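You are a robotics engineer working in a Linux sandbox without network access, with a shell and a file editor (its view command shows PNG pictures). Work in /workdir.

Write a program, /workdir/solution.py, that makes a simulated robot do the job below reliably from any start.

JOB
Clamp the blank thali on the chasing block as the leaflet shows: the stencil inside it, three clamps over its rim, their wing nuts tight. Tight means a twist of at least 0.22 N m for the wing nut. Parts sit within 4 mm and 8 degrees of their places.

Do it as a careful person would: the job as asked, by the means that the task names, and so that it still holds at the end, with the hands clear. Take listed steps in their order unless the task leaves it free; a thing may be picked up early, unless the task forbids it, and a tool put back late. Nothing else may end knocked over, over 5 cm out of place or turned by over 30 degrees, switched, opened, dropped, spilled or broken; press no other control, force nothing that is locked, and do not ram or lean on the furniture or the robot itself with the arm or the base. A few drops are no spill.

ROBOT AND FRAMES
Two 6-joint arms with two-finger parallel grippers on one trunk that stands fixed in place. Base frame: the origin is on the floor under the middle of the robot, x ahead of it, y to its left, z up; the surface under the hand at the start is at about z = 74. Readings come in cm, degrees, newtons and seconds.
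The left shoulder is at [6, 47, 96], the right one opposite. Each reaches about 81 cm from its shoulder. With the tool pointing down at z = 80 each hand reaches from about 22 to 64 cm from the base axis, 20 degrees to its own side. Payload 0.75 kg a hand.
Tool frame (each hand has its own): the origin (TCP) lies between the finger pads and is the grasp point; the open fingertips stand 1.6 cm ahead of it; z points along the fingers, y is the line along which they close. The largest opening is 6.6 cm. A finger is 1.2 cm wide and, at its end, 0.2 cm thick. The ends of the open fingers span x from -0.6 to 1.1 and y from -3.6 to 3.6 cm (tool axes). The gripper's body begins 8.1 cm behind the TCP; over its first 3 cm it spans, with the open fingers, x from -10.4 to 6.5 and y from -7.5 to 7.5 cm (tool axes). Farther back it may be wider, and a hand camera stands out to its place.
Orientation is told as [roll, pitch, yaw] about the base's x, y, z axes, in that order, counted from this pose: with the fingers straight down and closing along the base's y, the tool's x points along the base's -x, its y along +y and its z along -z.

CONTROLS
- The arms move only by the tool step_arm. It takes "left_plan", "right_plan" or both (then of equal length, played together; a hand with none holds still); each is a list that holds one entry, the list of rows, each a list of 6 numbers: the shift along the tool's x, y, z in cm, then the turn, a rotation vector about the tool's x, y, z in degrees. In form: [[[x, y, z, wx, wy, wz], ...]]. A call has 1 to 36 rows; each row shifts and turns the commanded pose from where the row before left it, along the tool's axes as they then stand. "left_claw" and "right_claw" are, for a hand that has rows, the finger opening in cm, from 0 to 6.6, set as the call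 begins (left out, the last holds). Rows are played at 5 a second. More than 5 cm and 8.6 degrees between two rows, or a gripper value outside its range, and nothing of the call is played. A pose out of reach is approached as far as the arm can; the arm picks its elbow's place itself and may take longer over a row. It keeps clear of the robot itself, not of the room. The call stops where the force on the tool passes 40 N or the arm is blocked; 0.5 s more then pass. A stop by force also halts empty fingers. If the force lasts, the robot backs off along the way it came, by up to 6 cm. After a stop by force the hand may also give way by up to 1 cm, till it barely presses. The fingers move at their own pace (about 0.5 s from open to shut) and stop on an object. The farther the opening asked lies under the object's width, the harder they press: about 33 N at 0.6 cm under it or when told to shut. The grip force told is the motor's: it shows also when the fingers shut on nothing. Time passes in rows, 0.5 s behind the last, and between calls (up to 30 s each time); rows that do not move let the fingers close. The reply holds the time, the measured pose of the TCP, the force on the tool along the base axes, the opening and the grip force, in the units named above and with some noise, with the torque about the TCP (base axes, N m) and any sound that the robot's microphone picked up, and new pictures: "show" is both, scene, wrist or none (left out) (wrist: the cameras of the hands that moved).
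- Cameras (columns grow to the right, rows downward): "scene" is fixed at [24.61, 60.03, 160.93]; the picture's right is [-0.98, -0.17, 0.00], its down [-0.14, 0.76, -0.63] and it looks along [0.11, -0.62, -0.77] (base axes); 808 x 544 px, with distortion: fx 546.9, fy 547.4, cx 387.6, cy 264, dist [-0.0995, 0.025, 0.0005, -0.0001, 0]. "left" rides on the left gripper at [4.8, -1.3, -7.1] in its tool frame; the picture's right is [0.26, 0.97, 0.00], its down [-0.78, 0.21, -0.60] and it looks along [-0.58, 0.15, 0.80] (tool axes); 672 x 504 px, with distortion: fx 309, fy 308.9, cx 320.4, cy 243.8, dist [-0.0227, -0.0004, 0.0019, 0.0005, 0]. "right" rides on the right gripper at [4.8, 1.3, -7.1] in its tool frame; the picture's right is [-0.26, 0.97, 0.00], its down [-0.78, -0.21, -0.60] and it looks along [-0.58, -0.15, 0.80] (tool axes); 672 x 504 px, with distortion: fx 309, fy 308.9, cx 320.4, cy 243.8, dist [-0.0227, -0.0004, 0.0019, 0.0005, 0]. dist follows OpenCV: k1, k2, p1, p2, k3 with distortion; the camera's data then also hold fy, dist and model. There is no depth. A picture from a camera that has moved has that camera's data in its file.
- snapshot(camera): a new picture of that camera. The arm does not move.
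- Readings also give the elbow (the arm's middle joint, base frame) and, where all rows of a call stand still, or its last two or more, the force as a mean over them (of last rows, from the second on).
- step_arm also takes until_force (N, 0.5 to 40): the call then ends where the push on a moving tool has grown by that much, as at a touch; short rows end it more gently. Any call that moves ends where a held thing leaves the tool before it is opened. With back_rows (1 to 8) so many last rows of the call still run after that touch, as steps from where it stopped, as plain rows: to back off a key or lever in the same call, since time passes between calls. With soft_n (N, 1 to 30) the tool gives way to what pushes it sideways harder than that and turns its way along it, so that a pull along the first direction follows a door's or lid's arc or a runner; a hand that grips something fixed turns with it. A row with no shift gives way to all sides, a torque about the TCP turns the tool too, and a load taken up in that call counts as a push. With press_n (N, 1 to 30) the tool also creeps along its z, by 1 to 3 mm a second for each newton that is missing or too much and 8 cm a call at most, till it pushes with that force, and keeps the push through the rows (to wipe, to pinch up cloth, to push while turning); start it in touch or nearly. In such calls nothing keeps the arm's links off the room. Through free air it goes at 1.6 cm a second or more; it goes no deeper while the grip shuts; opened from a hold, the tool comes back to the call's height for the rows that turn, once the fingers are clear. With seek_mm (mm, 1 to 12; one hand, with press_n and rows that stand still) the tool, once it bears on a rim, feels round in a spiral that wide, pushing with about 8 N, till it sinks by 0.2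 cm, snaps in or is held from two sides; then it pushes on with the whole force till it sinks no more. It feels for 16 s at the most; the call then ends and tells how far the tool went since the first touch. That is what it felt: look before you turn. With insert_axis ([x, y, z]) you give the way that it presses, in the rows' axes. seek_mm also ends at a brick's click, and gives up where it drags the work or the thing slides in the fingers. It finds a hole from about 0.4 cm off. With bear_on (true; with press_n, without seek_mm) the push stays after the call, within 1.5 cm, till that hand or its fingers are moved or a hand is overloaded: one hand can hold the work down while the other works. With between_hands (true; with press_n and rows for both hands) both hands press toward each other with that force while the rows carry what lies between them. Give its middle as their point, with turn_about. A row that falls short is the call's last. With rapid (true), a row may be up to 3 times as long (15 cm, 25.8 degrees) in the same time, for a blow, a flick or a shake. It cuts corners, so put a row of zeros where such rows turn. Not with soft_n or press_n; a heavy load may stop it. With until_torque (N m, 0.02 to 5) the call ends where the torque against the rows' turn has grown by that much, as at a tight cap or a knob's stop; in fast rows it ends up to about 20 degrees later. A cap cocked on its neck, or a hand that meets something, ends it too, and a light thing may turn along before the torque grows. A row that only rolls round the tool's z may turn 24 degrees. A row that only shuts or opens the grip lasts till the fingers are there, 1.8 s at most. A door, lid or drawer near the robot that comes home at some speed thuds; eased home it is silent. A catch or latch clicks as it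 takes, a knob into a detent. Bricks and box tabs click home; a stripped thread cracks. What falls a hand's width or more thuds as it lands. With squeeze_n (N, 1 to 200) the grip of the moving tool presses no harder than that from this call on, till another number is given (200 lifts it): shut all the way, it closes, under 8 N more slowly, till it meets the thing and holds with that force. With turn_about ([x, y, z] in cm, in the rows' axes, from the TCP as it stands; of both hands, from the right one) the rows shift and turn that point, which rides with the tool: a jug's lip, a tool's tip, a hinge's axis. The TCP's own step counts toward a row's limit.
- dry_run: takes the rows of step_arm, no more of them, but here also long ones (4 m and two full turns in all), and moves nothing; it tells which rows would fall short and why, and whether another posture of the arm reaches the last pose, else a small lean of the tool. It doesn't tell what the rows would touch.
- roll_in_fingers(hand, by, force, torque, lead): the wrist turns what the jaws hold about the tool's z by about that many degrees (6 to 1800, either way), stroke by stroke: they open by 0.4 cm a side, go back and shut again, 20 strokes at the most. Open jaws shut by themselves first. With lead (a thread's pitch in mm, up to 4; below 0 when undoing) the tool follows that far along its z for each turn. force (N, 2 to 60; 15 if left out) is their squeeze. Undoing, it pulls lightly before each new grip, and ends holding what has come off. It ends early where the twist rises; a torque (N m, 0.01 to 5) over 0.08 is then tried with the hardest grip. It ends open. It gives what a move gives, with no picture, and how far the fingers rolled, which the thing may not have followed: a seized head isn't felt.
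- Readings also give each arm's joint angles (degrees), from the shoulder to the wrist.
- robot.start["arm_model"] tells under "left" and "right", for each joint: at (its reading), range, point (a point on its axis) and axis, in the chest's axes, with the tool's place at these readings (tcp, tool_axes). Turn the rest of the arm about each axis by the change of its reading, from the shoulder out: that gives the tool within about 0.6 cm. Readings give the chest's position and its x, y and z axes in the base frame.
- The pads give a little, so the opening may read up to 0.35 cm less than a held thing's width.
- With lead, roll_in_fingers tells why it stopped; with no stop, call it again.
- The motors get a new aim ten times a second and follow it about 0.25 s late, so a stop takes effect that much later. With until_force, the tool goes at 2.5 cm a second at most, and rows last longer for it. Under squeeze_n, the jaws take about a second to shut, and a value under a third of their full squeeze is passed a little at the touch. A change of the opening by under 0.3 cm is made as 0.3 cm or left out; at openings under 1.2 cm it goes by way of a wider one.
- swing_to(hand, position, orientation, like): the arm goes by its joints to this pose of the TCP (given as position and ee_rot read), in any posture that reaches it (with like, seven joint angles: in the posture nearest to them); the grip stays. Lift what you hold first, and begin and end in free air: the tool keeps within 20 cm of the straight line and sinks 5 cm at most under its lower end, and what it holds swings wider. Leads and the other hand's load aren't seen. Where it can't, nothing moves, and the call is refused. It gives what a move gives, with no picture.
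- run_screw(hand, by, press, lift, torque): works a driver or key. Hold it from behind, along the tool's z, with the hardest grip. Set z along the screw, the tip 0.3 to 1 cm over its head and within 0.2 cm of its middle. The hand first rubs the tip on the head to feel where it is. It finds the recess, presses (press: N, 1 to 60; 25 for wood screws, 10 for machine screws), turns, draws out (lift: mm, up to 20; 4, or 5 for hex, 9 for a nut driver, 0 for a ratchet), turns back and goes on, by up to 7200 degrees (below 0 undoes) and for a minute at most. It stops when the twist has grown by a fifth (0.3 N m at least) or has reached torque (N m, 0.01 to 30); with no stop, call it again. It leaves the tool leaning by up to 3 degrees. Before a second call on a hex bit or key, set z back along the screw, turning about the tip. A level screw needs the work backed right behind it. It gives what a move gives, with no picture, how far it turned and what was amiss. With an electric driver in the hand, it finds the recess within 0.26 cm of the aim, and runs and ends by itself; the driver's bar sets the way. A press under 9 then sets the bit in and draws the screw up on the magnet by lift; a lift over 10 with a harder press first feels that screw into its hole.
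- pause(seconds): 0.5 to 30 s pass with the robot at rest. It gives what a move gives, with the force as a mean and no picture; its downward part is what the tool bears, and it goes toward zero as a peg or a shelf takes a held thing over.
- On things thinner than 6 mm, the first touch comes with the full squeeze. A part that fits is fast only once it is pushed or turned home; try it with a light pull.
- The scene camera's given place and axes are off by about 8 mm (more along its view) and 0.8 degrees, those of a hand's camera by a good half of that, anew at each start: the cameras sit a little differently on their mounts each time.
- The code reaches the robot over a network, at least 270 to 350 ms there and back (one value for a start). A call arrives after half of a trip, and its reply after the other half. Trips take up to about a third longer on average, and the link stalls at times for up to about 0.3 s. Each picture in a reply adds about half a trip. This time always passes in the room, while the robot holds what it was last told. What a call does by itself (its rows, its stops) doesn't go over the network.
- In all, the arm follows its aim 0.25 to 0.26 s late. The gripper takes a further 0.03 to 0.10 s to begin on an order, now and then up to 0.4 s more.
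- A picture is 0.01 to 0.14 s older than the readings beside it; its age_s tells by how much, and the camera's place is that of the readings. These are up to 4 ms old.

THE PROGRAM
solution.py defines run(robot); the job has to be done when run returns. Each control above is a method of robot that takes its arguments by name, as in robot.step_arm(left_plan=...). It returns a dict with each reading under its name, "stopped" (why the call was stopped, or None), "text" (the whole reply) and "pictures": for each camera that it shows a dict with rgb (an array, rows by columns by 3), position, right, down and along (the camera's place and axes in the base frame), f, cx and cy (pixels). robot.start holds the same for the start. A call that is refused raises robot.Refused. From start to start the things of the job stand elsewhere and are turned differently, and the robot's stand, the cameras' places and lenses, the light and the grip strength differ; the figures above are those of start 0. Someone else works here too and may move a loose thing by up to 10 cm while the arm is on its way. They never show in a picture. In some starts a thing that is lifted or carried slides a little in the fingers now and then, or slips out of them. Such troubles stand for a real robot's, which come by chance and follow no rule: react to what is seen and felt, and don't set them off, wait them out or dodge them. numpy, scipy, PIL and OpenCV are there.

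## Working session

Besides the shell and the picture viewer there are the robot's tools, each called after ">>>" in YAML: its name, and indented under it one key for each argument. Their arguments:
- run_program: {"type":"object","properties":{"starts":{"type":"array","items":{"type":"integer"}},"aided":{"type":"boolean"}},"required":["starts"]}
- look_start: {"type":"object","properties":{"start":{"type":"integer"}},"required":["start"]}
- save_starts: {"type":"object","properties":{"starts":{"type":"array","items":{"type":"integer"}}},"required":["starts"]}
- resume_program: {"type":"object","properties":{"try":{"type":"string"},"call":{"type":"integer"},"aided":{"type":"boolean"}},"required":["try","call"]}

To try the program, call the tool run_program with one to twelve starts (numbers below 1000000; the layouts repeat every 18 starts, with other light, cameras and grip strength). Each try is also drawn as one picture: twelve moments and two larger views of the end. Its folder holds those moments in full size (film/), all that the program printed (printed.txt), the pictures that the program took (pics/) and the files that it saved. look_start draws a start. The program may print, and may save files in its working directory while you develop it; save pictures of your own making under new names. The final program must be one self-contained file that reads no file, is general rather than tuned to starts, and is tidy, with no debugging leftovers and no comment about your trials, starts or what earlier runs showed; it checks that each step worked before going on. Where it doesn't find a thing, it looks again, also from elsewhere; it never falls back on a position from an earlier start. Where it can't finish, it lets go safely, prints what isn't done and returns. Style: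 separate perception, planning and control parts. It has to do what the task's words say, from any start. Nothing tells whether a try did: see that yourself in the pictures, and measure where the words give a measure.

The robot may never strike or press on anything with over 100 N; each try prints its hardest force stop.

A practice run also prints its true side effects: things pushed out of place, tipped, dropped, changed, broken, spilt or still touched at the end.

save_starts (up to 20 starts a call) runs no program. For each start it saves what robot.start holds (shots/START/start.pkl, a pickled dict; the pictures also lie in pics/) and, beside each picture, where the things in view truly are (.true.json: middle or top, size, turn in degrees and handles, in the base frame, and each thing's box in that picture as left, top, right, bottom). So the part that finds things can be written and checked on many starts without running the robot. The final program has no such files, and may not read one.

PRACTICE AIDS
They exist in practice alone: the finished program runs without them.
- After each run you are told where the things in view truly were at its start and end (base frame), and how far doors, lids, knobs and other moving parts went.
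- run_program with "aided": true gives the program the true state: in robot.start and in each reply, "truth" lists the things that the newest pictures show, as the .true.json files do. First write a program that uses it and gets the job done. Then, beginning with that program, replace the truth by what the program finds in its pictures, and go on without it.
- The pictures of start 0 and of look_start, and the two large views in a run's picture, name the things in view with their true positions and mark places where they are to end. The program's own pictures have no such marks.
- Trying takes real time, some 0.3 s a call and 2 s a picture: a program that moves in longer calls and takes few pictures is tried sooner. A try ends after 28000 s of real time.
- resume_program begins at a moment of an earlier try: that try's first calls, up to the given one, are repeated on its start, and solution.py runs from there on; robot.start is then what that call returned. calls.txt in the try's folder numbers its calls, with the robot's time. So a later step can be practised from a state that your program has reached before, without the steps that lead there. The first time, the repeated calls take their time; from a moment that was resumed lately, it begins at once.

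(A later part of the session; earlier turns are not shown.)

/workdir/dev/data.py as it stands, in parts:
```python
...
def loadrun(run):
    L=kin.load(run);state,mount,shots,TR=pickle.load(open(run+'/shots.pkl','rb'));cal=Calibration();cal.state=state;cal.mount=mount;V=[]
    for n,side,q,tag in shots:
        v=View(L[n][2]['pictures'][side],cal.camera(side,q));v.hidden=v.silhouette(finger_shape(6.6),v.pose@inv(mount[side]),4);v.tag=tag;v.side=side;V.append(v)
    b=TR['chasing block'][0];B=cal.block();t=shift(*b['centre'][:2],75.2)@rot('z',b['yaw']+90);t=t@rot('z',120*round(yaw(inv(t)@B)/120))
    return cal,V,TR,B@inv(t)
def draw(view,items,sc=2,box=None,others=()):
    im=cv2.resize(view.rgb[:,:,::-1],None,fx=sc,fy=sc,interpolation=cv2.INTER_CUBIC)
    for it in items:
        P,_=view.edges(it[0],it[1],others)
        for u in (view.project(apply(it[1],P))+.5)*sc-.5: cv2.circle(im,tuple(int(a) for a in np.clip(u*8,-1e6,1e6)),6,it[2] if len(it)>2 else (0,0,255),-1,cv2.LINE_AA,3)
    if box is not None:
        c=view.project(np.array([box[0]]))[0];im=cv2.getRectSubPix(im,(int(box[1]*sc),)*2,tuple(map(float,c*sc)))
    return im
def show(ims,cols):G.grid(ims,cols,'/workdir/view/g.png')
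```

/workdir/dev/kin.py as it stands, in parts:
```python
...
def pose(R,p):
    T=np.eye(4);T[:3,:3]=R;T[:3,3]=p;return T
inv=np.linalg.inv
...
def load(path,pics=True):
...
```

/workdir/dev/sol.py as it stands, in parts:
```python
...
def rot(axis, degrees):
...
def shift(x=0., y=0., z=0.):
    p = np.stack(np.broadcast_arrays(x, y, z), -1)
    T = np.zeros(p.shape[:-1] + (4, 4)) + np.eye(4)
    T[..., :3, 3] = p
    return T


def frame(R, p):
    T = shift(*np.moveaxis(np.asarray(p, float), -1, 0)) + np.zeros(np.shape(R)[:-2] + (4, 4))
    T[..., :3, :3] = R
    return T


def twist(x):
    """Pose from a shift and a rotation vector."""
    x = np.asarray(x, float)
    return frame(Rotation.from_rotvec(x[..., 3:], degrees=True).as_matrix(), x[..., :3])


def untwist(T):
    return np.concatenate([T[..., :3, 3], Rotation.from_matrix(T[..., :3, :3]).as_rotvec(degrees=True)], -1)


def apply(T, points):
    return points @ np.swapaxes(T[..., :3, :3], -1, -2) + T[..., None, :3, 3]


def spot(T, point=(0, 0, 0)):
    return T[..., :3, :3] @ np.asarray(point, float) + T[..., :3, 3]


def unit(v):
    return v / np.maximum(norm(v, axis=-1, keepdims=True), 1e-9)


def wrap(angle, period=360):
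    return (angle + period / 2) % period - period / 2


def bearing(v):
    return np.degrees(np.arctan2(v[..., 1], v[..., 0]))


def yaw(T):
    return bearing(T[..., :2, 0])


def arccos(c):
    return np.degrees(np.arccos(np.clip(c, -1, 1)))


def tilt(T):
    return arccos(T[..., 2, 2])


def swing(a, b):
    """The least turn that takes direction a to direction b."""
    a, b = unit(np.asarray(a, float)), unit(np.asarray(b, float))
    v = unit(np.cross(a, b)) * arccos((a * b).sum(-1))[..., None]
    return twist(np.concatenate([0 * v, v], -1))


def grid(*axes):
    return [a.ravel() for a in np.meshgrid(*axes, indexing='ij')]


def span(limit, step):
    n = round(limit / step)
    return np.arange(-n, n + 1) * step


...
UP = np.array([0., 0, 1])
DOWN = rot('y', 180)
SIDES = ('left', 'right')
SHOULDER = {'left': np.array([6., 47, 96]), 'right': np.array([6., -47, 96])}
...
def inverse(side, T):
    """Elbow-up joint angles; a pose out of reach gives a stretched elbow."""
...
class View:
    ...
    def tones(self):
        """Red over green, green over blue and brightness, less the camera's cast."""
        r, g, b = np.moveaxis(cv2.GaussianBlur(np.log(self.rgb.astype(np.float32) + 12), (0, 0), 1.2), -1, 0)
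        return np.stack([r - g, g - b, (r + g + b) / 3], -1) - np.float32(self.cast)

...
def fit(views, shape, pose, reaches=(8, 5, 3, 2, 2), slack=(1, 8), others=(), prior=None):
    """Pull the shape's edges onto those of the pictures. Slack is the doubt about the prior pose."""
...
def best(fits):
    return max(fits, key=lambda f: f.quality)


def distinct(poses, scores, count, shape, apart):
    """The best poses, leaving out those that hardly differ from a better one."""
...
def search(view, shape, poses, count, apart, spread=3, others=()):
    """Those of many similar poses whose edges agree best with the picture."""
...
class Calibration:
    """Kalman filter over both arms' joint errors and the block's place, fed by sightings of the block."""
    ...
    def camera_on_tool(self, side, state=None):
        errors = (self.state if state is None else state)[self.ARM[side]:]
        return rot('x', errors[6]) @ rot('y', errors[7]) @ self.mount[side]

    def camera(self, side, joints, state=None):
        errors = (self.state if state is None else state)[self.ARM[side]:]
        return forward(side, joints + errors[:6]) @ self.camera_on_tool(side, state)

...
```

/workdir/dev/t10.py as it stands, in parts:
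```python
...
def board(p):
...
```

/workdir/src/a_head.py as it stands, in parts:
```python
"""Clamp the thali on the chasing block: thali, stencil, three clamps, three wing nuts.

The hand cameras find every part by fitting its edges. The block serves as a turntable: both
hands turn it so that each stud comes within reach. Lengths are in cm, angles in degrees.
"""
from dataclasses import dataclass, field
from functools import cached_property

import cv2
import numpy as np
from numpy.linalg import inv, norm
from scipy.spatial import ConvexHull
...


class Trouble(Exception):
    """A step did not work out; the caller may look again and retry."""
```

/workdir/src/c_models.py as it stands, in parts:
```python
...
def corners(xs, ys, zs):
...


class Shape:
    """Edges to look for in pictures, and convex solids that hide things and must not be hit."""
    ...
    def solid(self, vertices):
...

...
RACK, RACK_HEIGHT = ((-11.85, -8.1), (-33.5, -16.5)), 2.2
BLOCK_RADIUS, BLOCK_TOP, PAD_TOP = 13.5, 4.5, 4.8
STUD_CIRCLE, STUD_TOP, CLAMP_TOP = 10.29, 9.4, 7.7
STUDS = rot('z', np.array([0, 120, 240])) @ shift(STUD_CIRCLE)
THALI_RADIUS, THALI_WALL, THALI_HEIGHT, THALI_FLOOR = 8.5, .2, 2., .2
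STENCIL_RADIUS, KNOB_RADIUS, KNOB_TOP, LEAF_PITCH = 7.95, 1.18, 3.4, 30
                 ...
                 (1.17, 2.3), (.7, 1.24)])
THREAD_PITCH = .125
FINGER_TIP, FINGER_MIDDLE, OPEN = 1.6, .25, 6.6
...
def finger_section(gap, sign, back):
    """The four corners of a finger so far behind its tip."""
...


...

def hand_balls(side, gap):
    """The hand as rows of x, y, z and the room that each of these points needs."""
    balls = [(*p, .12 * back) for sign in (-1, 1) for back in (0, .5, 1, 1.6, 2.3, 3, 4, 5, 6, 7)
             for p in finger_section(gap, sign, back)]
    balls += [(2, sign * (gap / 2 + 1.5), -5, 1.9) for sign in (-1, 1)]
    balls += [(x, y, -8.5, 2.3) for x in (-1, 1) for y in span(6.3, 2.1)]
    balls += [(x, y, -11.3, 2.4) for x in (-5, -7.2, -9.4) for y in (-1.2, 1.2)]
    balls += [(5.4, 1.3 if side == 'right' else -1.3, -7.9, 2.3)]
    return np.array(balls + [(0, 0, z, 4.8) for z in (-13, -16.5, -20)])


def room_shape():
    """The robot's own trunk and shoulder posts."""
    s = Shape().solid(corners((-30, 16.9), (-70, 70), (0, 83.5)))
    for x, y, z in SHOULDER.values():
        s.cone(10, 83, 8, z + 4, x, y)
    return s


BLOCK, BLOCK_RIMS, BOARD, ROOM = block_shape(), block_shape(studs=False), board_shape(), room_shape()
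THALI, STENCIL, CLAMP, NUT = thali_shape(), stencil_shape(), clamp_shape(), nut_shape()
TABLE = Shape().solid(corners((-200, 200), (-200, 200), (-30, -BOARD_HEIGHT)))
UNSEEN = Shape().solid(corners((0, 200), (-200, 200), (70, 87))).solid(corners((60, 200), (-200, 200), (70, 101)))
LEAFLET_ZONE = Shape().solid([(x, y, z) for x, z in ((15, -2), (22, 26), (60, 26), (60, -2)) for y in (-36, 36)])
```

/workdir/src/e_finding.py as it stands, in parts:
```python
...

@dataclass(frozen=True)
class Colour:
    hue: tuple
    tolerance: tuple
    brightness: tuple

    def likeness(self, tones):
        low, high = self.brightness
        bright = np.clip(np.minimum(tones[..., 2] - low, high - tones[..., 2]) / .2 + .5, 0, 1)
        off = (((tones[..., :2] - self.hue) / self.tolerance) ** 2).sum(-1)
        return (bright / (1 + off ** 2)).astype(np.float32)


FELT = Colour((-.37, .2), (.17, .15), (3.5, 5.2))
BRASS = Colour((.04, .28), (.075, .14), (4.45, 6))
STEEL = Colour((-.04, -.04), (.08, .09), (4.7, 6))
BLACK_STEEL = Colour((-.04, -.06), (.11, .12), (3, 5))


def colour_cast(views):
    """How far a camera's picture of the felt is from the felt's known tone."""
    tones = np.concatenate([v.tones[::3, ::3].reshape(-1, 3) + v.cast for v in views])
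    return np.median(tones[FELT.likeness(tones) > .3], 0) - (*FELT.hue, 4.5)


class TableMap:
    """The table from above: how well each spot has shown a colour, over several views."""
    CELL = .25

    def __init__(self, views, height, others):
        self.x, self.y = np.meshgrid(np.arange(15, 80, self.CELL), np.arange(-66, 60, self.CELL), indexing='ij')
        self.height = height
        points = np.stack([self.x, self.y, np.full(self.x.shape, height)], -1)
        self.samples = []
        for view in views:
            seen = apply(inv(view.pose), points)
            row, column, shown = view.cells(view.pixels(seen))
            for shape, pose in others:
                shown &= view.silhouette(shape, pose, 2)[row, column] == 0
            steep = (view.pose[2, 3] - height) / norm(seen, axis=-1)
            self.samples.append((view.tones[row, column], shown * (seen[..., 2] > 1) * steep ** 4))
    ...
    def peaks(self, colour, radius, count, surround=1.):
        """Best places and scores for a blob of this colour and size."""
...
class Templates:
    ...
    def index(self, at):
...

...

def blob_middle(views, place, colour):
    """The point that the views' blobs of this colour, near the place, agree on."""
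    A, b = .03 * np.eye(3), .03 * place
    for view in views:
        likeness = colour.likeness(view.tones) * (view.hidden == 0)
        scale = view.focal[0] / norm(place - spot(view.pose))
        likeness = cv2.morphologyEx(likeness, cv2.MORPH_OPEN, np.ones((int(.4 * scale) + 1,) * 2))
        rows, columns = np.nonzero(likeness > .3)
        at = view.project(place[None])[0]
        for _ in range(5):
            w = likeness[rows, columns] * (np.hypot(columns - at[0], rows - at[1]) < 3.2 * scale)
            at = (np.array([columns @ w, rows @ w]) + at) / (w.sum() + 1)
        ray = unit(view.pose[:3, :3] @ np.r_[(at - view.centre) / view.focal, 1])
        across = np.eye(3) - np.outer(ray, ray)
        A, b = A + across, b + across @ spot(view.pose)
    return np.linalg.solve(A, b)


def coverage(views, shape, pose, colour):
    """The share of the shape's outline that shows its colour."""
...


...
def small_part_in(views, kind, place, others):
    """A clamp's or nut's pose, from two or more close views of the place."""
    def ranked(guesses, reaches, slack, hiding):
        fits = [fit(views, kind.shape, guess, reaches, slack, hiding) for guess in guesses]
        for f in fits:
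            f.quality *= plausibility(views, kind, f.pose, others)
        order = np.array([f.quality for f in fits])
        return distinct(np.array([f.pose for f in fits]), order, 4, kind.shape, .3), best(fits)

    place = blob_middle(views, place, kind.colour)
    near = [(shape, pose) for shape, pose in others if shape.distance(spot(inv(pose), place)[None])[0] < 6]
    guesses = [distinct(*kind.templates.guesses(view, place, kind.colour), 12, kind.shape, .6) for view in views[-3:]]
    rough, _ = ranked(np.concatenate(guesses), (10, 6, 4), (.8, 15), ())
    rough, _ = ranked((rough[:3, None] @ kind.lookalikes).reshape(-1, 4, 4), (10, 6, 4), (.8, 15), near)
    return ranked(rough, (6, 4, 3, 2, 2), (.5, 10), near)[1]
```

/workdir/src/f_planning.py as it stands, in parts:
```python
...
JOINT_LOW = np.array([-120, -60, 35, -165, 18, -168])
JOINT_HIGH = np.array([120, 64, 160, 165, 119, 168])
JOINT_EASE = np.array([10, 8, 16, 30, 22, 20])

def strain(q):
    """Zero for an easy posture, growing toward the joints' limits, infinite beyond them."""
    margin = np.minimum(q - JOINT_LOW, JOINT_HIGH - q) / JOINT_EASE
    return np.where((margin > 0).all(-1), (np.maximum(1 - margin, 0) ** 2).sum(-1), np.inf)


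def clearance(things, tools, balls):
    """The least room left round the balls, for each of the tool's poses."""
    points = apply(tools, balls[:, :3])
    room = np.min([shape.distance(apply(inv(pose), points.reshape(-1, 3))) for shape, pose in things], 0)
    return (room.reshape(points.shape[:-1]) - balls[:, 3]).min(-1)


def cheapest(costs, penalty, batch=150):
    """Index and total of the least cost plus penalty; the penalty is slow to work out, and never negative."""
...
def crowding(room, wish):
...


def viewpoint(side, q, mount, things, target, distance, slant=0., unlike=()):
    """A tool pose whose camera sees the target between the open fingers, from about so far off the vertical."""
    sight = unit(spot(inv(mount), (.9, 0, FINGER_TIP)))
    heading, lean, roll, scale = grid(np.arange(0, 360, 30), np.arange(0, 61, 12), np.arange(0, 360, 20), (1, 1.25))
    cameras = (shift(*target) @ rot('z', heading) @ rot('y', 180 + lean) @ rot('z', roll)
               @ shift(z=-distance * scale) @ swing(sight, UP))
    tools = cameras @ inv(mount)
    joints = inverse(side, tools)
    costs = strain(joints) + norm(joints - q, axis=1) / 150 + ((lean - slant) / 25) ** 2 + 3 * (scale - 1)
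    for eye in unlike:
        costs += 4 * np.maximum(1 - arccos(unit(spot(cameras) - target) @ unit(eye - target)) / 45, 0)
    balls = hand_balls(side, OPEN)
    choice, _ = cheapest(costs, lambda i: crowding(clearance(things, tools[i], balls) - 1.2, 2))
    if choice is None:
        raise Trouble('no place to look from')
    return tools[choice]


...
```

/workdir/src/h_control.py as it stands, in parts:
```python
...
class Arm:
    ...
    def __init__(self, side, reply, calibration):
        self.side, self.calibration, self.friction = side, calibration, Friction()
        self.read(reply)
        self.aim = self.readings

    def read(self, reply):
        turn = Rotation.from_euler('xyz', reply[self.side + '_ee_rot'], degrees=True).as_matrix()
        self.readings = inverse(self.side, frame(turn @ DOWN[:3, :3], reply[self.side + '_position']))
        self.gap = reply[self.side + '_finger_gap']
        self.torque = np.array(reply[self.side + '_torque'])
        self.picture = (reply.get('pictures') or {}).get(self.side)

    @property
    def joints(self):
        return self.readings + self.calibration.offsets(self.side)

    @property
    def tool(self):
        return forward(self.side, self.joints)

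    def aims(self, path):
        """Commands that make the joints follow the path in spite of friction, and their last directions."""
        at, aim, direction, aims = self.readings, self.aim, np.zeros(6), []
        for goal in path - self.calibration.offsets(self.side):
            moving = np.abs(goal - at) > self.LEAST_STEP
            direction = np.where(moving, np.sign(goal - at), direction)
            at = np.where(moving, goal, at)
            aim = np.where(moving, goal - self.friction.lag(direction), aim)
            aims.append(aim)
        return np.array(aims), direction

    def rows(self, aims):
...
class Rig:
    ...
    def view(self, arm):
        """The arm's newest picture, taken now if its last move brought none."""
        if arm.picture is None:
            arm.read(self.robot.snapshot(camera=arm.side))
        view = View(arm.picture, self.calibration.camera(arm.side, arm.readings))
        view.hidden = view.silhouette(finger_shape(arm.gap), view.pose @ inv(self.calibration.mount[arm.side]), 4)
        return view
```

```bash
cd /workdir && python3 - <<'EOF'
p='src/c_models.py';s=open(p).read()
i=s.index('def hand_balls');j=s.index('def room_shape')
s=s[:i]+'''def finger_balls(gap, backs):
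    """Corners of the fingers as rows of x, y, z and the room that each of these points needs."""
    balls = np.array([(*p, .12 * back) for sign in (-1, 1) for back in backs for p in finger_section(1, sign, back)])
    return balls + np.multiply.outer(np.subtract(gap, 1) / 2, np.sign(balls) * (0, 1, 0, 0))


def hand_balls(side, gap):
    body = [(2, y, -5, 1.9) for y in span(4.4, 2.2)]
    body += [(x, y, -8.5, 2.3) for x in (-1, 1) for y in span(6.3, 2.1)]
    body += [(x, y, -11.3, 2.4) for x in (-5, -7.2, -9.4) for y in (-1.2, 1.2)]
    body += [(5.4, 1.3 if side == 'right' else -1.3, -7.9, 2.3)] + [(0, 0, z, 4.8) for z in (-13, -16.5, -20)]
    fingers = finger_balls(gap, (0, .5, 1, 1.6, 2.3, 3, 4, 5, 6, 7))
    return np.concatenate([fingers, np.broadcast_to(body, np.shape(gap) + np.shape(body))], -2)


'''+s[j:]
s=s.replace("LEAFLET_ZONE =","CLUTTER = Shape().solid(corners((-35, 15), (-60, 60), (0, 3.3)))\nLEAFLET_ZONE =")
s=s.replace("THREAD_PITCH = .125","NUT_LEAD, THREAD_PITCH = 1., .125")
s+='''

@dataclass(frozen=True)
class Colour:
    hue: tuple
    tolerance: tuple
    brightness: tuple

    def likeness(self, tones):
        low, high = self.brightness
        bright = np.clip(np.minimum(tones[..., 2] - low, high - tones[..., 2]) / .2 + .5, 0, 1)
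        off = (((tones[..., :2] - self.hue) / self.tolerance) ** 2).sum(-1)
        return (bright / (1 + off ** 2)).astype(np.float32)


FELT = Colour((-.37, .2), (.17, .15), (3.5, 5.2))
BRASS = Colour((.04, .28), (.075, .14), (4.45, 6))
STEEL = Colour((-.04, -.04), (.08, .09), (4.7, 6))
BLACK_STEEL = Colour((-.04, -.06), (.11, .12), (3, 5))


@dataclass
class Pinch:
    """Two opposite spots of a part; the frames' y joins them, and the tool may pitch about it."""
    frames: np.ndarray
    width: float
    spare: float
    flaw: float = 0.
    depths: tuple = (.55, 1.)
    leans: tuple = (0,)


@dataclass(eq=False)
class Kind:
    """A kind of part. Heights are the block's for the seat, and counted from the seat for the rest."""
    name: str
    shape: Shape
    colour: Colour
    radius: float
    count: int
    seat_height: float
    seat_pitch: float
    hover: float
    entry: float
    pinches: list
    rests: tuple = ((0, 0, 1),)
    lookalikes: tuple = ()

    @property
    def small(self):
        return self.count > 1

    def seats(self, stud):
        """Every right pose on the block."""
        centre = np.eye(4) if stud is None else STUDS[stud]
        return centre @ shift(z=self.seat_height) @ rot('z', np.arange(0, 360, self.seat_pitch))


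def turn_about(point, axis, degrees):
    return shift(*point) @ twist(np.r_[0, 0, 0, degrees * unit(np.array(axis))]) @ shift(*-np.array(point))


THALIS = Kind('thali', THALI, BRASS, 8., 1, PAD_TOP, 10, 1.2, 6.,
              [Pinch(rot('z', np.arange(0, 360, 15)) @ shift(0, 8.36, 1.55), THALI_WALL, 2.2, depths=(1.,))])
STENCILS = Kind('stencil', STENCIL, STEEL, 8., 1, PAD_TOP + THALI_FLOOR, LEAF_PITCH, 2.4, 6.,
                [Pinch(rot('z', np.arange(0, 180, 10)) @ shift(z=2.15), 2 * KNOB_RADIUS, 2.2, depths=(.8,))])
CLAMPS = Kind('clamp', CLAMP, BLACK_STEEL, 1.6, 3, BLOCK_TOP, 360, 2.95, 5.5,
              [Pinch(shift(1.9, 0, 2.6), 2., 1.4, depths=(.55, .8)),
               Pinch(shift(.6, 0, 2.95), 2., 1.4, .4, depths=(.55,)),
               Pinch(shift(.05, 0, 2.8) @ rot('z', 90), 5.3, 1.3, .8, depths=(.55, .8))],
              ((.47, 0, .88), (0, 1, 0), (0, -1, 0), (-1, 0, 0)),
              [turn_about((.05, 0, 2.75), axis, 180) for axis in np.eye(3)] + [turn_about((2.7, 0, 3.2), (1, 0, 1), 180)])
NUTS = Kind('wing nut', NUT, BRASS, 1.2, 3, STUD_TOP - NUT_LEAD, 15, 1.35, 3.5,
            [Pinch(shift(z=1.95) @ rot('z', 90), 4.2, 1.3, leans=(-18, 0, 18)),
             Pinch(shift(z=.75), 1.75, 1.4, .2, depths=(.55,))],
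            ((0, 0, 1), (0, 1, -.2), (0, -1, -.2)),
            [turn_about((0, 0, 1.2), (1, 0, 0), angle) for angle in (-50, 50)])
KINDS = (THALIS, STENCILS, CLAMPS, NUTS)
'''
open(p,'w').write(s)

p='src/e_finding.py';s=open(p).read()
i=s.index('@dataclass(frozen=True)');j=s.index('def colour_cast')
s=s[:i]+s[j:]
s=s.replace("def blob_middle","templates_of = cache(Templates)\n\n\ndef blob_middle")
s=s.replace("""    guesses = [distinct(*kind.templates.guesses(view, place, kind.colour), 12, kind.shape, .6) for view in views[-3:]]
    rough, _ = ranked(np.concatenate(guesses), (10, 6, 4), (.8, 15), ())
    rough, _ = ranked((rough[:3, None] @ kind.lookalikes).reshape(-1, 4, 4), (10, 6, 4), (.8, 15), near)
    return ranked(rough, (6, 4, 3, 2, 2), (.5, 10), near)[1]
""","""    templates = templates_of(kind.shape)
    guesses = [distinct(*templates.guesses(view, place, kind.colour), 12, kind.shape, .6) for view in views[-3:]]
    rough, _ = ranked(np.concatenate(guesses), (10, 6, 4), (.8, 15), ())
    rough, _ = ranked([pose @ T for pose in rough[:3] for T in (np.eye(4), *kind.lookalikes)], (10, 6, 4), (.8, 15), near)
    return ranked(rough, (6, 4, 3, 2, 2), (.5, 10), near)[1]


def disc_in(views, kind, place, others):
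    \"\"\"The pose of the thali or the stencil, which lies about flat near the place.\"\"\"
    turns = np.arange(0, LEAF_PITCH, 3) if kind is STENCILS else [0]
    x, y, z, turn = grid(span(2.4, .3), span(2.4, .3), span(1.2, 1.2) - 1, turns)
    poses = shift(*place) @ shift(x, y, z) @ rot('z', turn)
    guesses = np.concatenate([search(view, kind.shape, poses, 3, .6) for view in views[-2:]])
    found = best(fit(views, kind.shape, guess, (12, 8, 5, 3, 2, 2), (1, 5), others) for guess in guesses)
    found.quality *= min(1., .4 + coverage(views, kind.shape, found.pose, kind.colour))
    return found


def held_part_in(view, kind, tool, grip, others):
    \"\"\"The pose of a part in the fingers, where it may have slid or swung from the known grip.\"\"\"
    pivot = shift(FINGER_MIDDLE, 0, FINGER_TIP - .6)
    x, z, pitch, lean = grid(span(.8, .2), span(.8, .2), span(40 if kind.small else 12, 4), span(12, 6))
    grips = pivot @ shift(x, 0, z) @ rot('y', pitch) @ rot('x', lean) @ inv(pivot) @ grip
    kept = fit([view], kind.shape, tool @ grip, (6, 4, 3, 2, 2), (.3, 5), others)
    if kept.quality > .68:
        return kept
    moved = best(fit([view], kind.shape, guess, (6, 4, 3, 2, 2), (.3, 6), others)
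                 for guess in search(view, kind.shape, tool @ grips, 8, .25))
    return moved if moved.quality > kept.quality + .03 else kept


@dataclass(eq=False)
class Part:
    kind: Kind
    pose: np.ndarray
    stud: int = None
    tight: bool = False

    @property
    def middle(self):
        return spot(self.pose, self.kind.shape.middle)


class Scene:
    \"\"\"What is known of the table. Loose parts have poses in the base frame, mounted ones in the block's.\"\"\"

    def __init__(self, calibration):
        self.calibration, self.board, self.home = calibration, None, None
        self.loose, self.mounted = [], []

    @property
    def block(self):
        return self.calibration.block()

    def on_block(self, kind):
        return [part for part in self.mounted if part.kind is kind]

    def free_studs(self, kind):
        taken = [part.stud for part in self.on_block(kind)]
        return [stud for stud in (range(3) if kind.small else [None]) if stud not in taken]

    def missing(self, kind):
        return kind.count - sum(part.kind is kind for part in self.loose + self.mounted)

    def work(self, but=None):
        \"\"\"The block and what it carries, as (shape, pose) things.\"\"\"
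        return [(BLOCK, self.block)] + [(p.kind.shape, self.block @ p.pose) for p in self.mounted if p is not but]

    def table(self, but=None):
        return [(TABLE, self.board), (BOARD, self.board)] + [(p.kind.shape, p.pose) for p in self.loose if p is not but]

    def solids(self, but=None):
        return self.work(but) + self.table(but)

    def bounds(self):
        return [(ROOM, np.eye(4)), (UNSEEN, np.eye(4)) if self.board is None else (LEAFLET_ZONE, self.board)]

    def hazards(self):
        \"\"\"What to stay clear of on the way, wherever the loose parts may have got to.\"\"\"
        return self.bounds() + ([] if self.board is None else [(CLUTTER, self.board), *self.solids()])

    def candidates(self, views, kind):
        \"\"\"Likely places of further parts of a kind, on the table or on the block; the best first.\"\"\"
        known = [(p.kind.shape, p.pose) for p in self.loose]
        beside = TableMap(views, self.board[2, 3] + (.6 if kind.small else .8), known + self.work())
        upon = TableMap(views, self.block[2, 3] + 5.8, known + self.work()[1 + len(self.mounted[:2]):])
        places = beside.peaks(kind.colour, kind.radius, 10, 1 if kind.small else .3)
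        places += [(place, .8 * score) for place, score in upon.peaks(kind.colour, kind.radius, 10, 1 if kind.small else .3)
                   if norm((place - spot(self.block))[:2]) < BLOCK_RADIUS]
        return [place for place, score in sorted(places, key=lambda p: -p[1])
                if score > .12 and place[0] > 17.5 and spot(inv(self.board), place)[0] < 19]
""")
open(p,'w').write(s)
p='src/a_head.py';s=open(p).read()
s=s.replace("import cached_property","import cache, cached_property");open(p,'w').write(s)

p='src/f_planning.py';s=open(p).read()
s=s.replace('''def strain(q):
    """Zero for an easy posture, growing toward the joints' limits, infinite beyond them."""
    margin = np.minimum(q - JOINT_LOW, JOINT_HIGH - q) / JOINT_EASE
    return np.where((margin > 0).all(-1), (np.maximum(1 - margin, 0) ** 2).sum(-1), np.inf)
''','''def strain(arm, tools):
    """Zero for an easy posture, growing toward the joints' limits, infinite beyond them."""
    q = inverse(arm.side, tools) - arm.offsets
    margin = np.minimum(q - JOINT_LOW, JOINT_HIGH - q) / JOINT_EASE
    return np.where((margin > 0).all(-1), (np.maximum(1 - margin, 0) ** 2).sum(-1), np.inf)


def journey(arm, start, goal):
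    return norm(inverse(arm.side, goal) - inverse(arm.side, start), axis=-1)
''')
s=s.replace("points = apply(tools, balls[:, :3])","points = apply(tools, balls[..., :3])").replace("- balls[:, 3]).min(-1)","- balls[..., 3]).min(-1)")
s=s.replace("def viewpoint(side, q, mount, things,","def viewpoint(arm, things,").replace("    sight = unit(spot(inv(mount),","    sight = unit(spot(inv(arm.mount),")
s=s.replace("""    tools = cameras @ inv(mount)
    joints = inverse(side, tools)
    costs = strain(joints) + norm(joints - q, axis=1) / 150 +""","""    tools = cameras @ inv(arm.mount)
    costs = strain(arm, tools) + journey(arm, arm.tool, tools) / 150 +""").replace("balls = hand_balls(side, OPEN)","balls = hand_balls(arm.side, OPEN)")
open(p,'w').write(s)

p='src/h_control.py';s=open(p).read()
s=s.replace("""    @property
    def joints(self):
        return self.readings + self.calibration.offsets(self.side)
""","""    @property
    def offsets(self):
        return self.calibration.offsets(self.side)

    @property
    def mount(self):
        return self.calibration.camera_on_tool(self.side)

    @property
    def joints(self):
        return self.readings + self.offsets
""").replace("path - self.calibration.offsets(self.side)","path - self.offsets")
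s=s.replace("        self.read(reply)\n        self.aim = self.readings","        self.read(reply)\n        self.aim, self.cast = self.readings, 0.")
s=s.replace("self.calibration.camera(arm.side, arm.readings))","self.calibration.camera(arm.side, arm.readings), arm.cast)")
open(p,'w').write(s)
EOF
cat > src/g_tasks.py <<'EOF'
# ======================================================================================
# Planning: grasps, seats, and strokes that turn the block or a nut
# ======================================================================================

STANDOFF, STROKE = 5., 62.


def lean_of(tools):
    return 180 - tilt(tools)


def withdrawn(tools, distance):
    """Tool poses moved as nearly upward as they can without the fingers crossing what is between them."""
    across = tools[..., :3, 1]
    return frame(np.eye(3), distance * unit(UP - across * across[..., 2:])) @ tools


@dataclass
class Grasps:
    """Candidates: the part's pose in the tool's frame, its width there, the opening and the cost."""
    grips: np.ndarray
    widths: np.ndarray
    openings: np.ndarray
    costs: np.ndarray

    def __getitem__(self, i):
        return Grasps(self.grips[i], self.widths[i], self.openings[i], self.costs[i])


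def pinch_grasps(arm, part, pinch, things):
    """The grasps of one pinch that the arm can reach, raised as far as the ground demands."""
    frames = np.reshape(pinch.frames, (-1, 4, 4))
    k, pitch, lean, flip, depth = grid(range(len(frames)), np.arange(0, 360, 6), pinch.leans, (0, 180), pinch.depths)
    spots = part.pose @ frames[k]
    tools = spots @ rot('y', pitch) @ rot('x', lean) @ rot('z', flip) @ shift(-FINGER_MIDDLE, 0, depth - FINGER_TIP)
    costs = pinch.flaw + .3 * (lean != 0) + (lean_of(tools) / 65) ** 2
    costs += strain(arm, tools) + strain(arm, withdrawn(tools, STANDOFF))
    keep = np.isfinite(costs) & (lean_of(tools) < 58)
    spots, tools, costs = spots[keep], tools[keep], costs[keep]
    opening = min(OPEN, pinch.width + pinch.spare)
    tips = finger_balls(np.linspace(pinch.width, opening, 3), (0,)).reshape(-1, 4)
    for _ in range(6):
        tools = shift(z=np.clip(-clearance(things, tools, tips), 0, .2)) @ tools
    x, _, z = np.moveaxis(apply(inv(tools) @ spots, np.outer((-.5, .5), (0, pinch.width, 0))), -1, 0)
    purchase = np.minimum(FINGER_TIP - z, .484 + .2 * (FINGER_TIP - z) - np.abs(x - FINGER_MIDDLE)).min(-1)
    costs += crowding(purchase + .12, .75)
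    costs += 2 * crowding(clearance(things, shift(z=.35) @ tools, hand_balls(arm.side, opening)) - .08, .27)
    return inv(tools) @ part.pose, np.full(len(costs), pinch.width), np.full(len(costs), opening), costs


def grasps_of(arm, part, things, failures):
    """All grasps of a part. Those like one that failed cost more."""
    grasps = Grasps(*map(np.concatenate, zip(*[pinch_grasps(arm, part, p, things) for p in part.kind.pinches])))
    grasps = grasps[np.isfinite(grasps.costs)]
    for failed in failures if len(grasps.costs) else ():
        change = untwist(inv(failed) @ part.pose @ inv(grasps.grips))
        grasps.costs += np.maximum(1 - norm(change[:, :3], axis=1) / 6 - norm(change[:, 3:], axis=1) / 40, 0)
    return grasps


@dataclass
class Transfer:
    """A part's way from where it lies to its seat, or to a handier rest if it has no seat yet."""
    cost: float = np.inf
    arm: object = None
    part: Part = None
    grasp: Grasps = None
    target: np.ndarray = None
    turn: float = 0.
    seated: bool = False
    stud: int = None


def cheapest_release(arm, part, grasps, targets, extras, turns, scene, height):
    """The best grasp and target. Each target holds once the block has made its turn."""
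    grasps = grasps[np.argsort(grasps.costs)[:60000 // len(targets)]]
    i, j = grid(np.arange(len(grasps.costs)), np.arange(len(targets)))
    holds = inv(grasps.grips)
    tools = (scene.block @ rot('z', turns) @ targets)[j] @ holds[i]
    costs = grasps.costs[i] + extras[j] + strain(arm, tools) + strain(arm, shift(z=height) @ tools)
    costs += journey(arm, (part.pose @ holds)[i], tools) / 400

    def penalty(some):
        balls = hand_balls(arm.side, grasps.openings[i[some]])
        unturned = scene.block @ targets[j[some]] @ holds[i[some]]
        room = np.minimum(clearance(scene.bounds() + scene.table(part), tools[some], balls),
                          clearance(scene.work(part), unturned, balls))
        return 1.5 * crowding(room - .05, .5)

    choice, cost = cheapest(costs, penalty)
    return (None, 0, cost) if choice is None else (grasps[i[choice]], j[choice], cost)


def turn_cost(scene, turns):
    away = np.abs(wrap(yaw(inv(scene.home) @ scene.block) + turns))
    return .55 * np.ceil(np.abs(turns) / STROKE) + away / 400


def plan_mount(arm, part, grasps, scene, turns):
    """The best way to seat a part, with the block turned by one of these angles."""
    kind = part.kind
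    eye = spot(inv(grasps.grips) @ arm.mount) - spot(inv(grasps.grips), (0, 0, 1))
    awkward = (lean_of(inv(grasps.grips)) / 60) ** 2 + (np.maximum(arccos(unit(eye)[:, 2]) - 45, 0) / 25) ** 2
    grasps = replace(grasps, costs=grasps.costs + awkward)[awkward < 7]
    studs, seats = zip(*[(stud, seat) for stud in scene.free_studs(kind) for seat in kind.seats(stud)])
    k, turn = grid(range(len(seats)), turns)
    grasp, j, cost = cheapest_release(arm, part, grasps, np.array(seats)[k], turn_cost(scene, turn), turn, scene, kind.entry)
    return Transfer(cost, arm, part, grasp, seats[k[j]], turn[j], True, studs[k[j]])


def free_spot(arm, part, scene):
    """An empty patch of the felt where the arm has room to lean."""
    x, y = grid(span(11, 1), span(31, 1))
    places = apply(scene.board, np.c_[x, y, 0 * x])
    rack = Shape().solid(corners(*RACK, (0, RACK_HEIGHT)))
    things = scene.bounds() + scene.work() + scene.table(part)[2:] + [(rack, scene.board)]
    room = clearance(things, shift(*places.T), np.array([(0, 0, .5, part.kind.radius + 1.5)]))
    pegs = np.hypot(x + 10, np.maximum(14 - y, 0)) < 4
    reach = norm((places - SHOULDER[arm.side])[:, :2], axis=1)
    return places[np.argmin(3 * crowding(room + 9, 14) + 9 * pegs + ((reach - 46) / 14) ** 2 + (36 / places[:, 0]) ** 2)]


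def plan_rest(arm, part, grasps, scene):
    """The best way to lay a part down so that it is easier to seat: upright, or else facing the shoulder."""
    kind, place = part.kind, free_spot(arm, part, scene)
    ups = unit(np.array([*kind.rests, part.pose[2, :3]]))
    k, wobble, turn = grid(range(len(ups)), span(15, 15) * kind.small, np.arange(0, 360, 15))
    poses = rot('z', turn) @ swing(ups, UP)[k] @ rot('x', wobble * (k == 0))
    poses = shift(*place) @ shift(z=.1 - apply(poses, kind.shape.vertices)[..., 2].min(1)) @ poses
    facing = np.abs(wrap(bearing(poses[:, :2, 2]) - bearing(SHOULDER[arm.side] - place)))
    extras = 4.5 + np.abs(wobble) / 30 + np.where(tilt(poses) < 50, 0, tilt(poses) / 45 + facing / 60)
    targets = inv(scene.block) @ poses
    grasp, j, cost = cheapest_release(arm, part, grasps, targets, extras, 0 * extras, scene, STANDOFF)
    return Transfer(cost, arm, part, grasp, targets[j])


def plan_transfer(arms, parts, scene, failures):
    """The cheapest next move for any of these loose parts, by either hand."""
    plans = [Transfer()]
    for part in parts:
        for arm in arms:
            grasps = grasps_of(arm, part, scene.bounds() + scene.solids(part), failures)
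            if len(grasps.costs):
                plans.append(plan_mount(arm, part, grasps, scene, span(180 if part.kind.small else 0, 15)))
                if plans[-1].cost > 5 + grasps.costs.min():
                    plans.append(plan_rest(arm, part, grasps, scene))
    return min(plans, key=lambda plan: plan.cost)


def rim_tools(centre, angles, inset, heading, lean, flip):
    """Tool poses whose shut fingertips press so far into the block's side, leaning out toward the heading."""
    tips = spot(shift(*centre) @ rot('z', angles) @ shift(BLOCK_RADIUS - inset + .35, 0, 2.2))
    return (frame(np.eye(3), tips) @ rot('z', heading) @ rot('y', lean) @ DOWN @ rot('z', flip)
            @ shift(-FINGER_MIDDLE, 0, -FINGER_TIP))


def plan_stroke(arms, scene, turn):
    """Where two hands press on opposite sides of the block to turn it: the turn, and each hand's
    first angle round the rim and its attitude."""
    things, centre = scene.bounds() + scene.solids(), spot(scene.block)
    middle, share, skew, lean, flip = grid(np.arange(50, 131, 10), (1, .7, .5), span(30, 15), (30, 38, 46), (0, 180))
    along = np.linspace(-.5, .5, 7)[:, None] * share * turn
    costs = []
    for arm, offset in zip(arms, (0, 180)):
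        tools = rim_tools(centre, middle + offset + along, -.8, middle + offset + skew, lean, flip)
        outward = np.tan(np.radians(lean)) * np.cos(np.radians(skew - along))
        costs.append((strain(arm, tools) + strain(arm, withdrawn(tools, 9)) + crowding(outward - .2, .35)
                      + crowding(clearance(things, tools, hand_balls(arm.side, 0.)), .8)).max(0).reshape(27, -1))
    totals = costs[0].min(1) + costs[1].min(1) + 3 * (1 - share.reshape(27, -1)[:, 0])
    if not np.isfinite(totals.min()):
        raise Trouble('no room to turn the block')
    picks = [totals.argmin() * cost.shape[1] + cost[totals.argmin()].argmin() for cost in costs]
    return share[picks[0]] * turn, [(middle[i] + offset + along[0, i], (middle[i] + offset + skew[i], lean[i], flip[i]))
                                    for i, offset in zip(picks, (0, 180))]
EOF
sed -i 's/import dataclass, field/import dataclass, field, replace/' src/a_head.py
python3 build.py dev/x1.py; cd dev; cat > t14.py <<'EOF'
from data import *
import time,sys
from types import SimpleNamespace as NS
res=pickle.load(open(f'parts{sys.argv[1]}.pkl','rb'))[0]
K={'wing nut':NUTS,'step clamp':CLAMPS}
for run in sorted({r[0] for r in res}):
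    state,mount,shots,TR=pickle.load(open(run+'/shots.pkl','rb'));cal=Calibration();cal.state=state;cal.mount=mount
    R=[r for r in res if r[0]==run];sc=Scene(cal);sc.board=R[0][4];sc.home=sc.block
    arms=[NS(side=s,offsets=cal.offsets(s),mount=cal.camera_on_tool(s)) for s in SIDES]
    sc.loose=[Part(k,shift(*p[:2],75.2)) for k,p in zip((THALIS,STENCILS),R[0][6])]+[Part(K[r[1]],r[3]) for r in R]
    out=run[-2:]+f' {spot(sc.block)[:2].round()}';t0=time.time()
    for kind in KINDS:
        out+=' |'
        while sc.free_studs(kind):
            p=plan_transfer(arms,[q for q in sc.loose if q.kind is kind],sc,[])
            if p.arm is None:
                out+=' NONE';q=[q for q in sc.loose if q.kind is kind][0];sc.loose.remove(q);st=sc.free_studs(kind)[0];sc.mounted.append(Part(kind,kind.seats(st)[0],st));continue
            out+=f" {p.arm.side[0]}{p.cost:.1f}/{lean_of(p.part.pose@inv(p.grasp.grips)):.0f}/{lean_of(sc.block@p.target@inv(p.grasp.grips)):.0f}"+(f"t{p.turn:.0f}" if p.turn else '')
            if not p.seated:
                out+=f'R{tilt(p.part.pose):.0f}>{tilt(p.target):.0f}';p.part.pose=sc.block@p.target
                if len(out)>400:break
                continue
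            cal.state[19]+=p.turn;sc.loose.remove(p.part);sc.mounted.append(Part(kind,p.target,p.stud))
    try:s=plan_stroke(arms,sc,60)[0]
    except Trouble:s=None
    print(out,'stroke',s,round(time.time()-t0),flush=True)
EOF
export OMP_NUM_THREADS=1 OPENBLAS_NUM_THREADS=1; python3 t14.py 0 > o0 2>&1 & python3 t14.py 1 > o1 2>&1; wait; cat o0 o1
```

```text
12 [57. -1.] | l0.6/30/30 | r1.1/42/42 | r0.3/16/12 l1.1/16/12 r1.9/5/36t-90 | l2.1/43/54 l3.2/27/72t60 l4.8/16/79t90 stroke 42.0 7
18 [41. -2.] | l0.1/0/0 | r0.2/6/6 | r0.6/16/12 r1.3/16/30t-60 r2.0/2/30t120 | l3.1/39/62 l3.9/40/56 NONE stroke 60.0 7
20 [52. -5.] | l0.6/30/30 | r0.3/18/18 | r0.2/8/6 r1.0/14/0t60 r2.0/24/18t105 | l3.2/37/78 l3.8/50/42 l5.4/41/54t-60 stroke 60.0 7
22 [53. -5.] | l0.7/30/30 | r0.4/18/18 | r0.2/16/12 r1.1/23/18t60 r2.3/6/36t105 | r2.5/45/54 l2.6/43/54 l5.9/22/84t-120 stroke 60.0 7
24 [47. -0.] | l0.1/0/0 | r0.5/18/18 | r0.1/8/6 r1.6/17/42t45 r3.7/36/54t-60 | r2.0/36/60 l5.2/30/84t30 l7.5/19/5R93>101 l5.5/17/84t120 stroke 60.0 10
26 [52. -7.] | l0.8/36/36 | r0.3/18/18 | r0.3/10/18 r1.5/0/42t45 r3.0/36/54t-60 | r2.6/20/78 l4.5/30/84t15 NONE stroke 60.0 6
28 [ 42. -10.] | l0.5/24/24 | r0.1/0/0 | r0.7/23/6 r5.1/43/48t-15 r8.3/13/12R89>90 r3.0/42/48 | l2.0/38/60 l3.8/43/72 l8.8/25/1R90>101 l7.5/1/1R101>101 l7.5/1/1R101>101 l7.5/1/1R101>101 l7.5/1/1R101>101 l7.5/1/1R101>101 l7.5/1/1R101>101 l7.5/1/1R101>101 l7.5/1/1R101>101 l7.5/1/1R101>101 l7.5/1/1R101>101 l7.5/1/1R101>101 l7.5/1/1R101>101 l7.5/1/1R101>101 l7.5/1/1R101>101 l7.5/1/1R101>101 l7.5/1/1R101>101 stroke 60.0 13
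31 [38. -4.] | l0.2/0/0 | r0.1/0/0 | r0.3/15/6 r0.5/29/12 r2.3/6/48t-90 | l5.7/25/78 l8.3/7/7R115>101 l2.8/47/54 l10.2/14/55R142>101 l2.5/35/66t60 stroke 60.0 9
34 [46. -0.] | l0.1/0/0 | r0.3/18/18 | r0.3/6/6 r1.2/4/24t45 r1.7/4/24t-120 | l2.2/42/54 l2.6/41/56 l4.5/22/78t-60 stroke 60.0 7
14 [43. -7.] | l0.3/12/12 | r0.1/0/0 | r0.2/17/12 r1.0/6/6t-60 r8.2/6/6R90>90 r7.4/0/0R90>90 r7.4/0/0R90>90 r7.4/0/0R90>90 r7.4/0/0R90>90 r7.4/0/0R90>90 r7.4/0/0R90>90 r7.4/0/0R90>90 r7.4/0/0R90>90 r7.4/0/0R90>90 r7.4/0/0R90>90 r7.4/0/0R90>90 r7.4/0/0R90>90 r7.4/0/0R90>90 r7.4/0/0R90>90 r7.4/0/0R90>90 r7.4/0/0R90>90 r7.4/0/0R90>90 r7.4/0/0R90>90 r7.4/0/0R90>90 r7.4/0/0R90>90 r7.4/0/0R90>90 r7.4/0/0R90>90 | l0.6/18/18 l8.1/34/13R88>101 stroke 60.0 11
19 [41. -7.] | l0.2/6/6 | r0.1/0/0 | r0.2/22/6 r0.8/40/12 r1.8/19/24t-60 | l2.3/31/66 l4.1/50/50 l7.6/13/1R95>101 l7.5/1/1R101>101 l7.5/1/1R101>101 l7.5/1/1R101>101 l7.5/1/1R101>101 l7.5/1/1R101>101 l7.5/1/1R101>101 l7.5/1/1R101>101 l7.5/1/1R101>101 l7.5/1/1R101>101 l7.5/1/1R101>101 l7.5/1/1R101>101 l7.5/1/1R101>101 l7.5/1/1R101>101 l7.5/1/1R101>101 l7.5/1/1R101>101 l7.5/1/1R101>101 l7.5/1/1R101>101 stroke 60.0 18
21 [52. -6.] | l0.7/30/30 | r0.3/18/18 | r0.2/13/0 r0.9/2/0t45 r2.9/45/42t60 | l2.8/37/78 l3.9/56/36t-60 l4.9/44/48t-60 stroke 60.0 6
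23 [51. -4.] | l0.4/24/24 | r0.4/18/18 | r0.2/8/6 r1.1/16/12t60 r2.1/30/12t120 | l2.3/43/54 l2.4/41/60 l3.6/50/66t-120 stroke 60.0 7
25 [ 39. -11.] | l0.4/18/18 | r0.1/0/0 | r0.5/28/0 r2.2/27/54t60 r7.9/7/6R89>90 r5.0/48/42t60 | l2.4/43/54 NONE NONE stroke 60.0 6
27 [38. -6.] | l0.2/0/0 | r0.1/0/0 | r0.2/12/12 r0.7/6/6 r3.6/29/6t-60 | l2.6/21/78 l2.8/42/72 l9.6/29/43R115>101 l8.0/1/1R101>101 l3.7/47/54t45 stroke 60.0 7
29 [52. -5.] | l0.7/30/30 | r0.4/24/24 | r0.3/16/12 r1.3/3/0t60 r4.3/51/42t45 | l2.2/42/54 l2.4/36/60t-60 r7.7/28/13R92>101 r3.6/17/84t-45 stroke 60.0 9
33 [47. -0.] | l0.2/0/0 | r0.4/18/18 | r0.5/16/12 r3.1/41/48t-15 r7.5/1/1R89>89 r7.4/1/1R89>89 r7.4/1/1R89>89 r7.4/1/1R89>89 r7.4/1/1R89>89 r7.4/1/1R89>89 r7.4/1/1R89>89 r7.4/1/1R89>89 r7.4/1/1R89>89 r7.4/1/1R89>89 r7.4/1/1R89>89 r7.4/1/1R89>89 r7.4/1/1R89>89 r7.4/1/1R89>89 r7.4/1/1R89>89 r7.4/1/1R89>89 r7.4/1/1R89>89 r7.4/1/1R89>89 r7.4/1/1R89>89 r7.4/1/1R89>89 r7.4/1/1R89>89 r7.4/1/1R89>89 r7.4/1/1R89>89 | l2.5/48/66 l2.5/43/72 NONE stroke 60.0 10
35 [52. -4.] | l0.5/24/24 | r0.4/24/24 | r2.2/46/42 l2.9/36/54t30 r4.8/50/42t90 | r2.9/23/78 l8.0/13/1R96>101 l2.9/47/54 l8.4/47/1R138>101 l3.5/47/54t45 stroke 60.0 8
```

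```bash
cd /workdir/dev; cat > t15.py <<'EOF'
from data import *
import time,sys
from types import SimpleNamespace as NS
res=pickle.load(open('parts0.pkl','rb'))[0]+pickle.load(open('parts1.pkl','rb'))[0]
K={'wing nut':NUTS,'step clamp':CLAMPS}
def scene(n):
    run=[r[0] for r in res if r[0].endswith(str(n))][0]
    state,mount,shots,TR=pickle.load(open(run+'/shots.pkl','rb'));cal=Calibration();cal.state=state;cal.mount=mount
    R=[r for r in res if r[0]==run];sc=Scene(cal);sc.board=R[0][4];sc.home=sc.block
    arms=[NS(side=s,offsets=cal.offsets(s),mount=cal.camera_on_tool(s)) for s in SIDES]
    sc.loose=[Part(k,shift(*p[:2],75.2)) for k,p in zip((THALIS,STENCILS),R[0][6])]+[Part(K[r[1]],r[3]) for r in R]
    return sc,arms,run
if __name__=='__main__':
  ims=[]
  for n in sorted({r[0][-2:] for r in res}):
    sc,arms,run=scene(n)
    for p in sc.loose[2:]:
        c=min([np.inf]+[x for a in arms for x in grasps_of(a,p,sc.bounds()+sc.solids(p),[]).costs])
        if c>1.5:
            print(n,p.kind.name,round(c,1),p.middle,'board',spot(inv(sc.board),p.middle),'tilt',tilt(p.pose).round(),'x',p.pose[:3,0],'low',apply(inv(sc.board)@p.pose,p.kind.shape.vertices)[:,2].min().round(2))
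            cal,V,TR,E=loadrun(run);v=[v for v in V if isinstance(v.tag,tuple) and norm(spot(E,v.tag[1])-p.middle)<1][1]
            ims.append(draw(v,[(p.kind.shape,p.pose)],1.3,(p.middle,170)))
  show(ims,6)
EOF
python3 t15.py
```

```text
14 wing nut 1.6 [25.54 10.05 74.92] board [-16.84  17.08  -0.25] tilt 96.0 x [ 0.1   0.97 -0.2 ] low -1.05
18 wing nut inf [24.46 16.1  75.26] board [-16.4   17.48   0.05] tilt 136.0 x [ 0.37 -0.93 -0.  ] low -0.95
25 wing nut inf [25.17 16.78 75.05] board [-15.97  26.76  -0.35] tilt 86.0 x [-0.91 -0.15 -0.4 ] low -1.39
25 wing nut inf [30.16 27.54 74.85] board [-10.82  37.44  -0.54] tilt 101.0 x [ 0.76 -0.65 -0.08] low -1.34
26 wing nut inf [35.59 17.99 74.94] board [-16.57  24.46  -0.16] tilt 134.0 x [-0.5  -0.86  0.02] low -1.15
27 wing nut inf [23.84 18.66 76.06] board [-13.25  24.28   0.77] tilt 115.0 x [-0.91 -0.42 -0.  ] low 0.03
27 clamp inf [ 20.86 -23.16  74.7 ] board [-16.39 -17.53  -0.55] tilt 28.0 x [-0.01  0.88  0.47] low -1.2
28 wing nut 1.7 [34.88 26.49 74.98] board [-6.66 37.04 -0.11] tilt 90.0 x [-0.91 -0.18  0.37] low -1.06
28 clamp 1.5 [ 30.81 -47.81  74.94] board [-10.73 -37.26  -0.2 ] tilt 91.0 x [ 0.84 -0.54 -0.  ] low -1.22
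33 wing nut inf [30.02 33.37 74.98] board [-15.75  33.98  -0.17] tilt 88.0 x [-0.19 -0.9  -0.39] low -1.16
```

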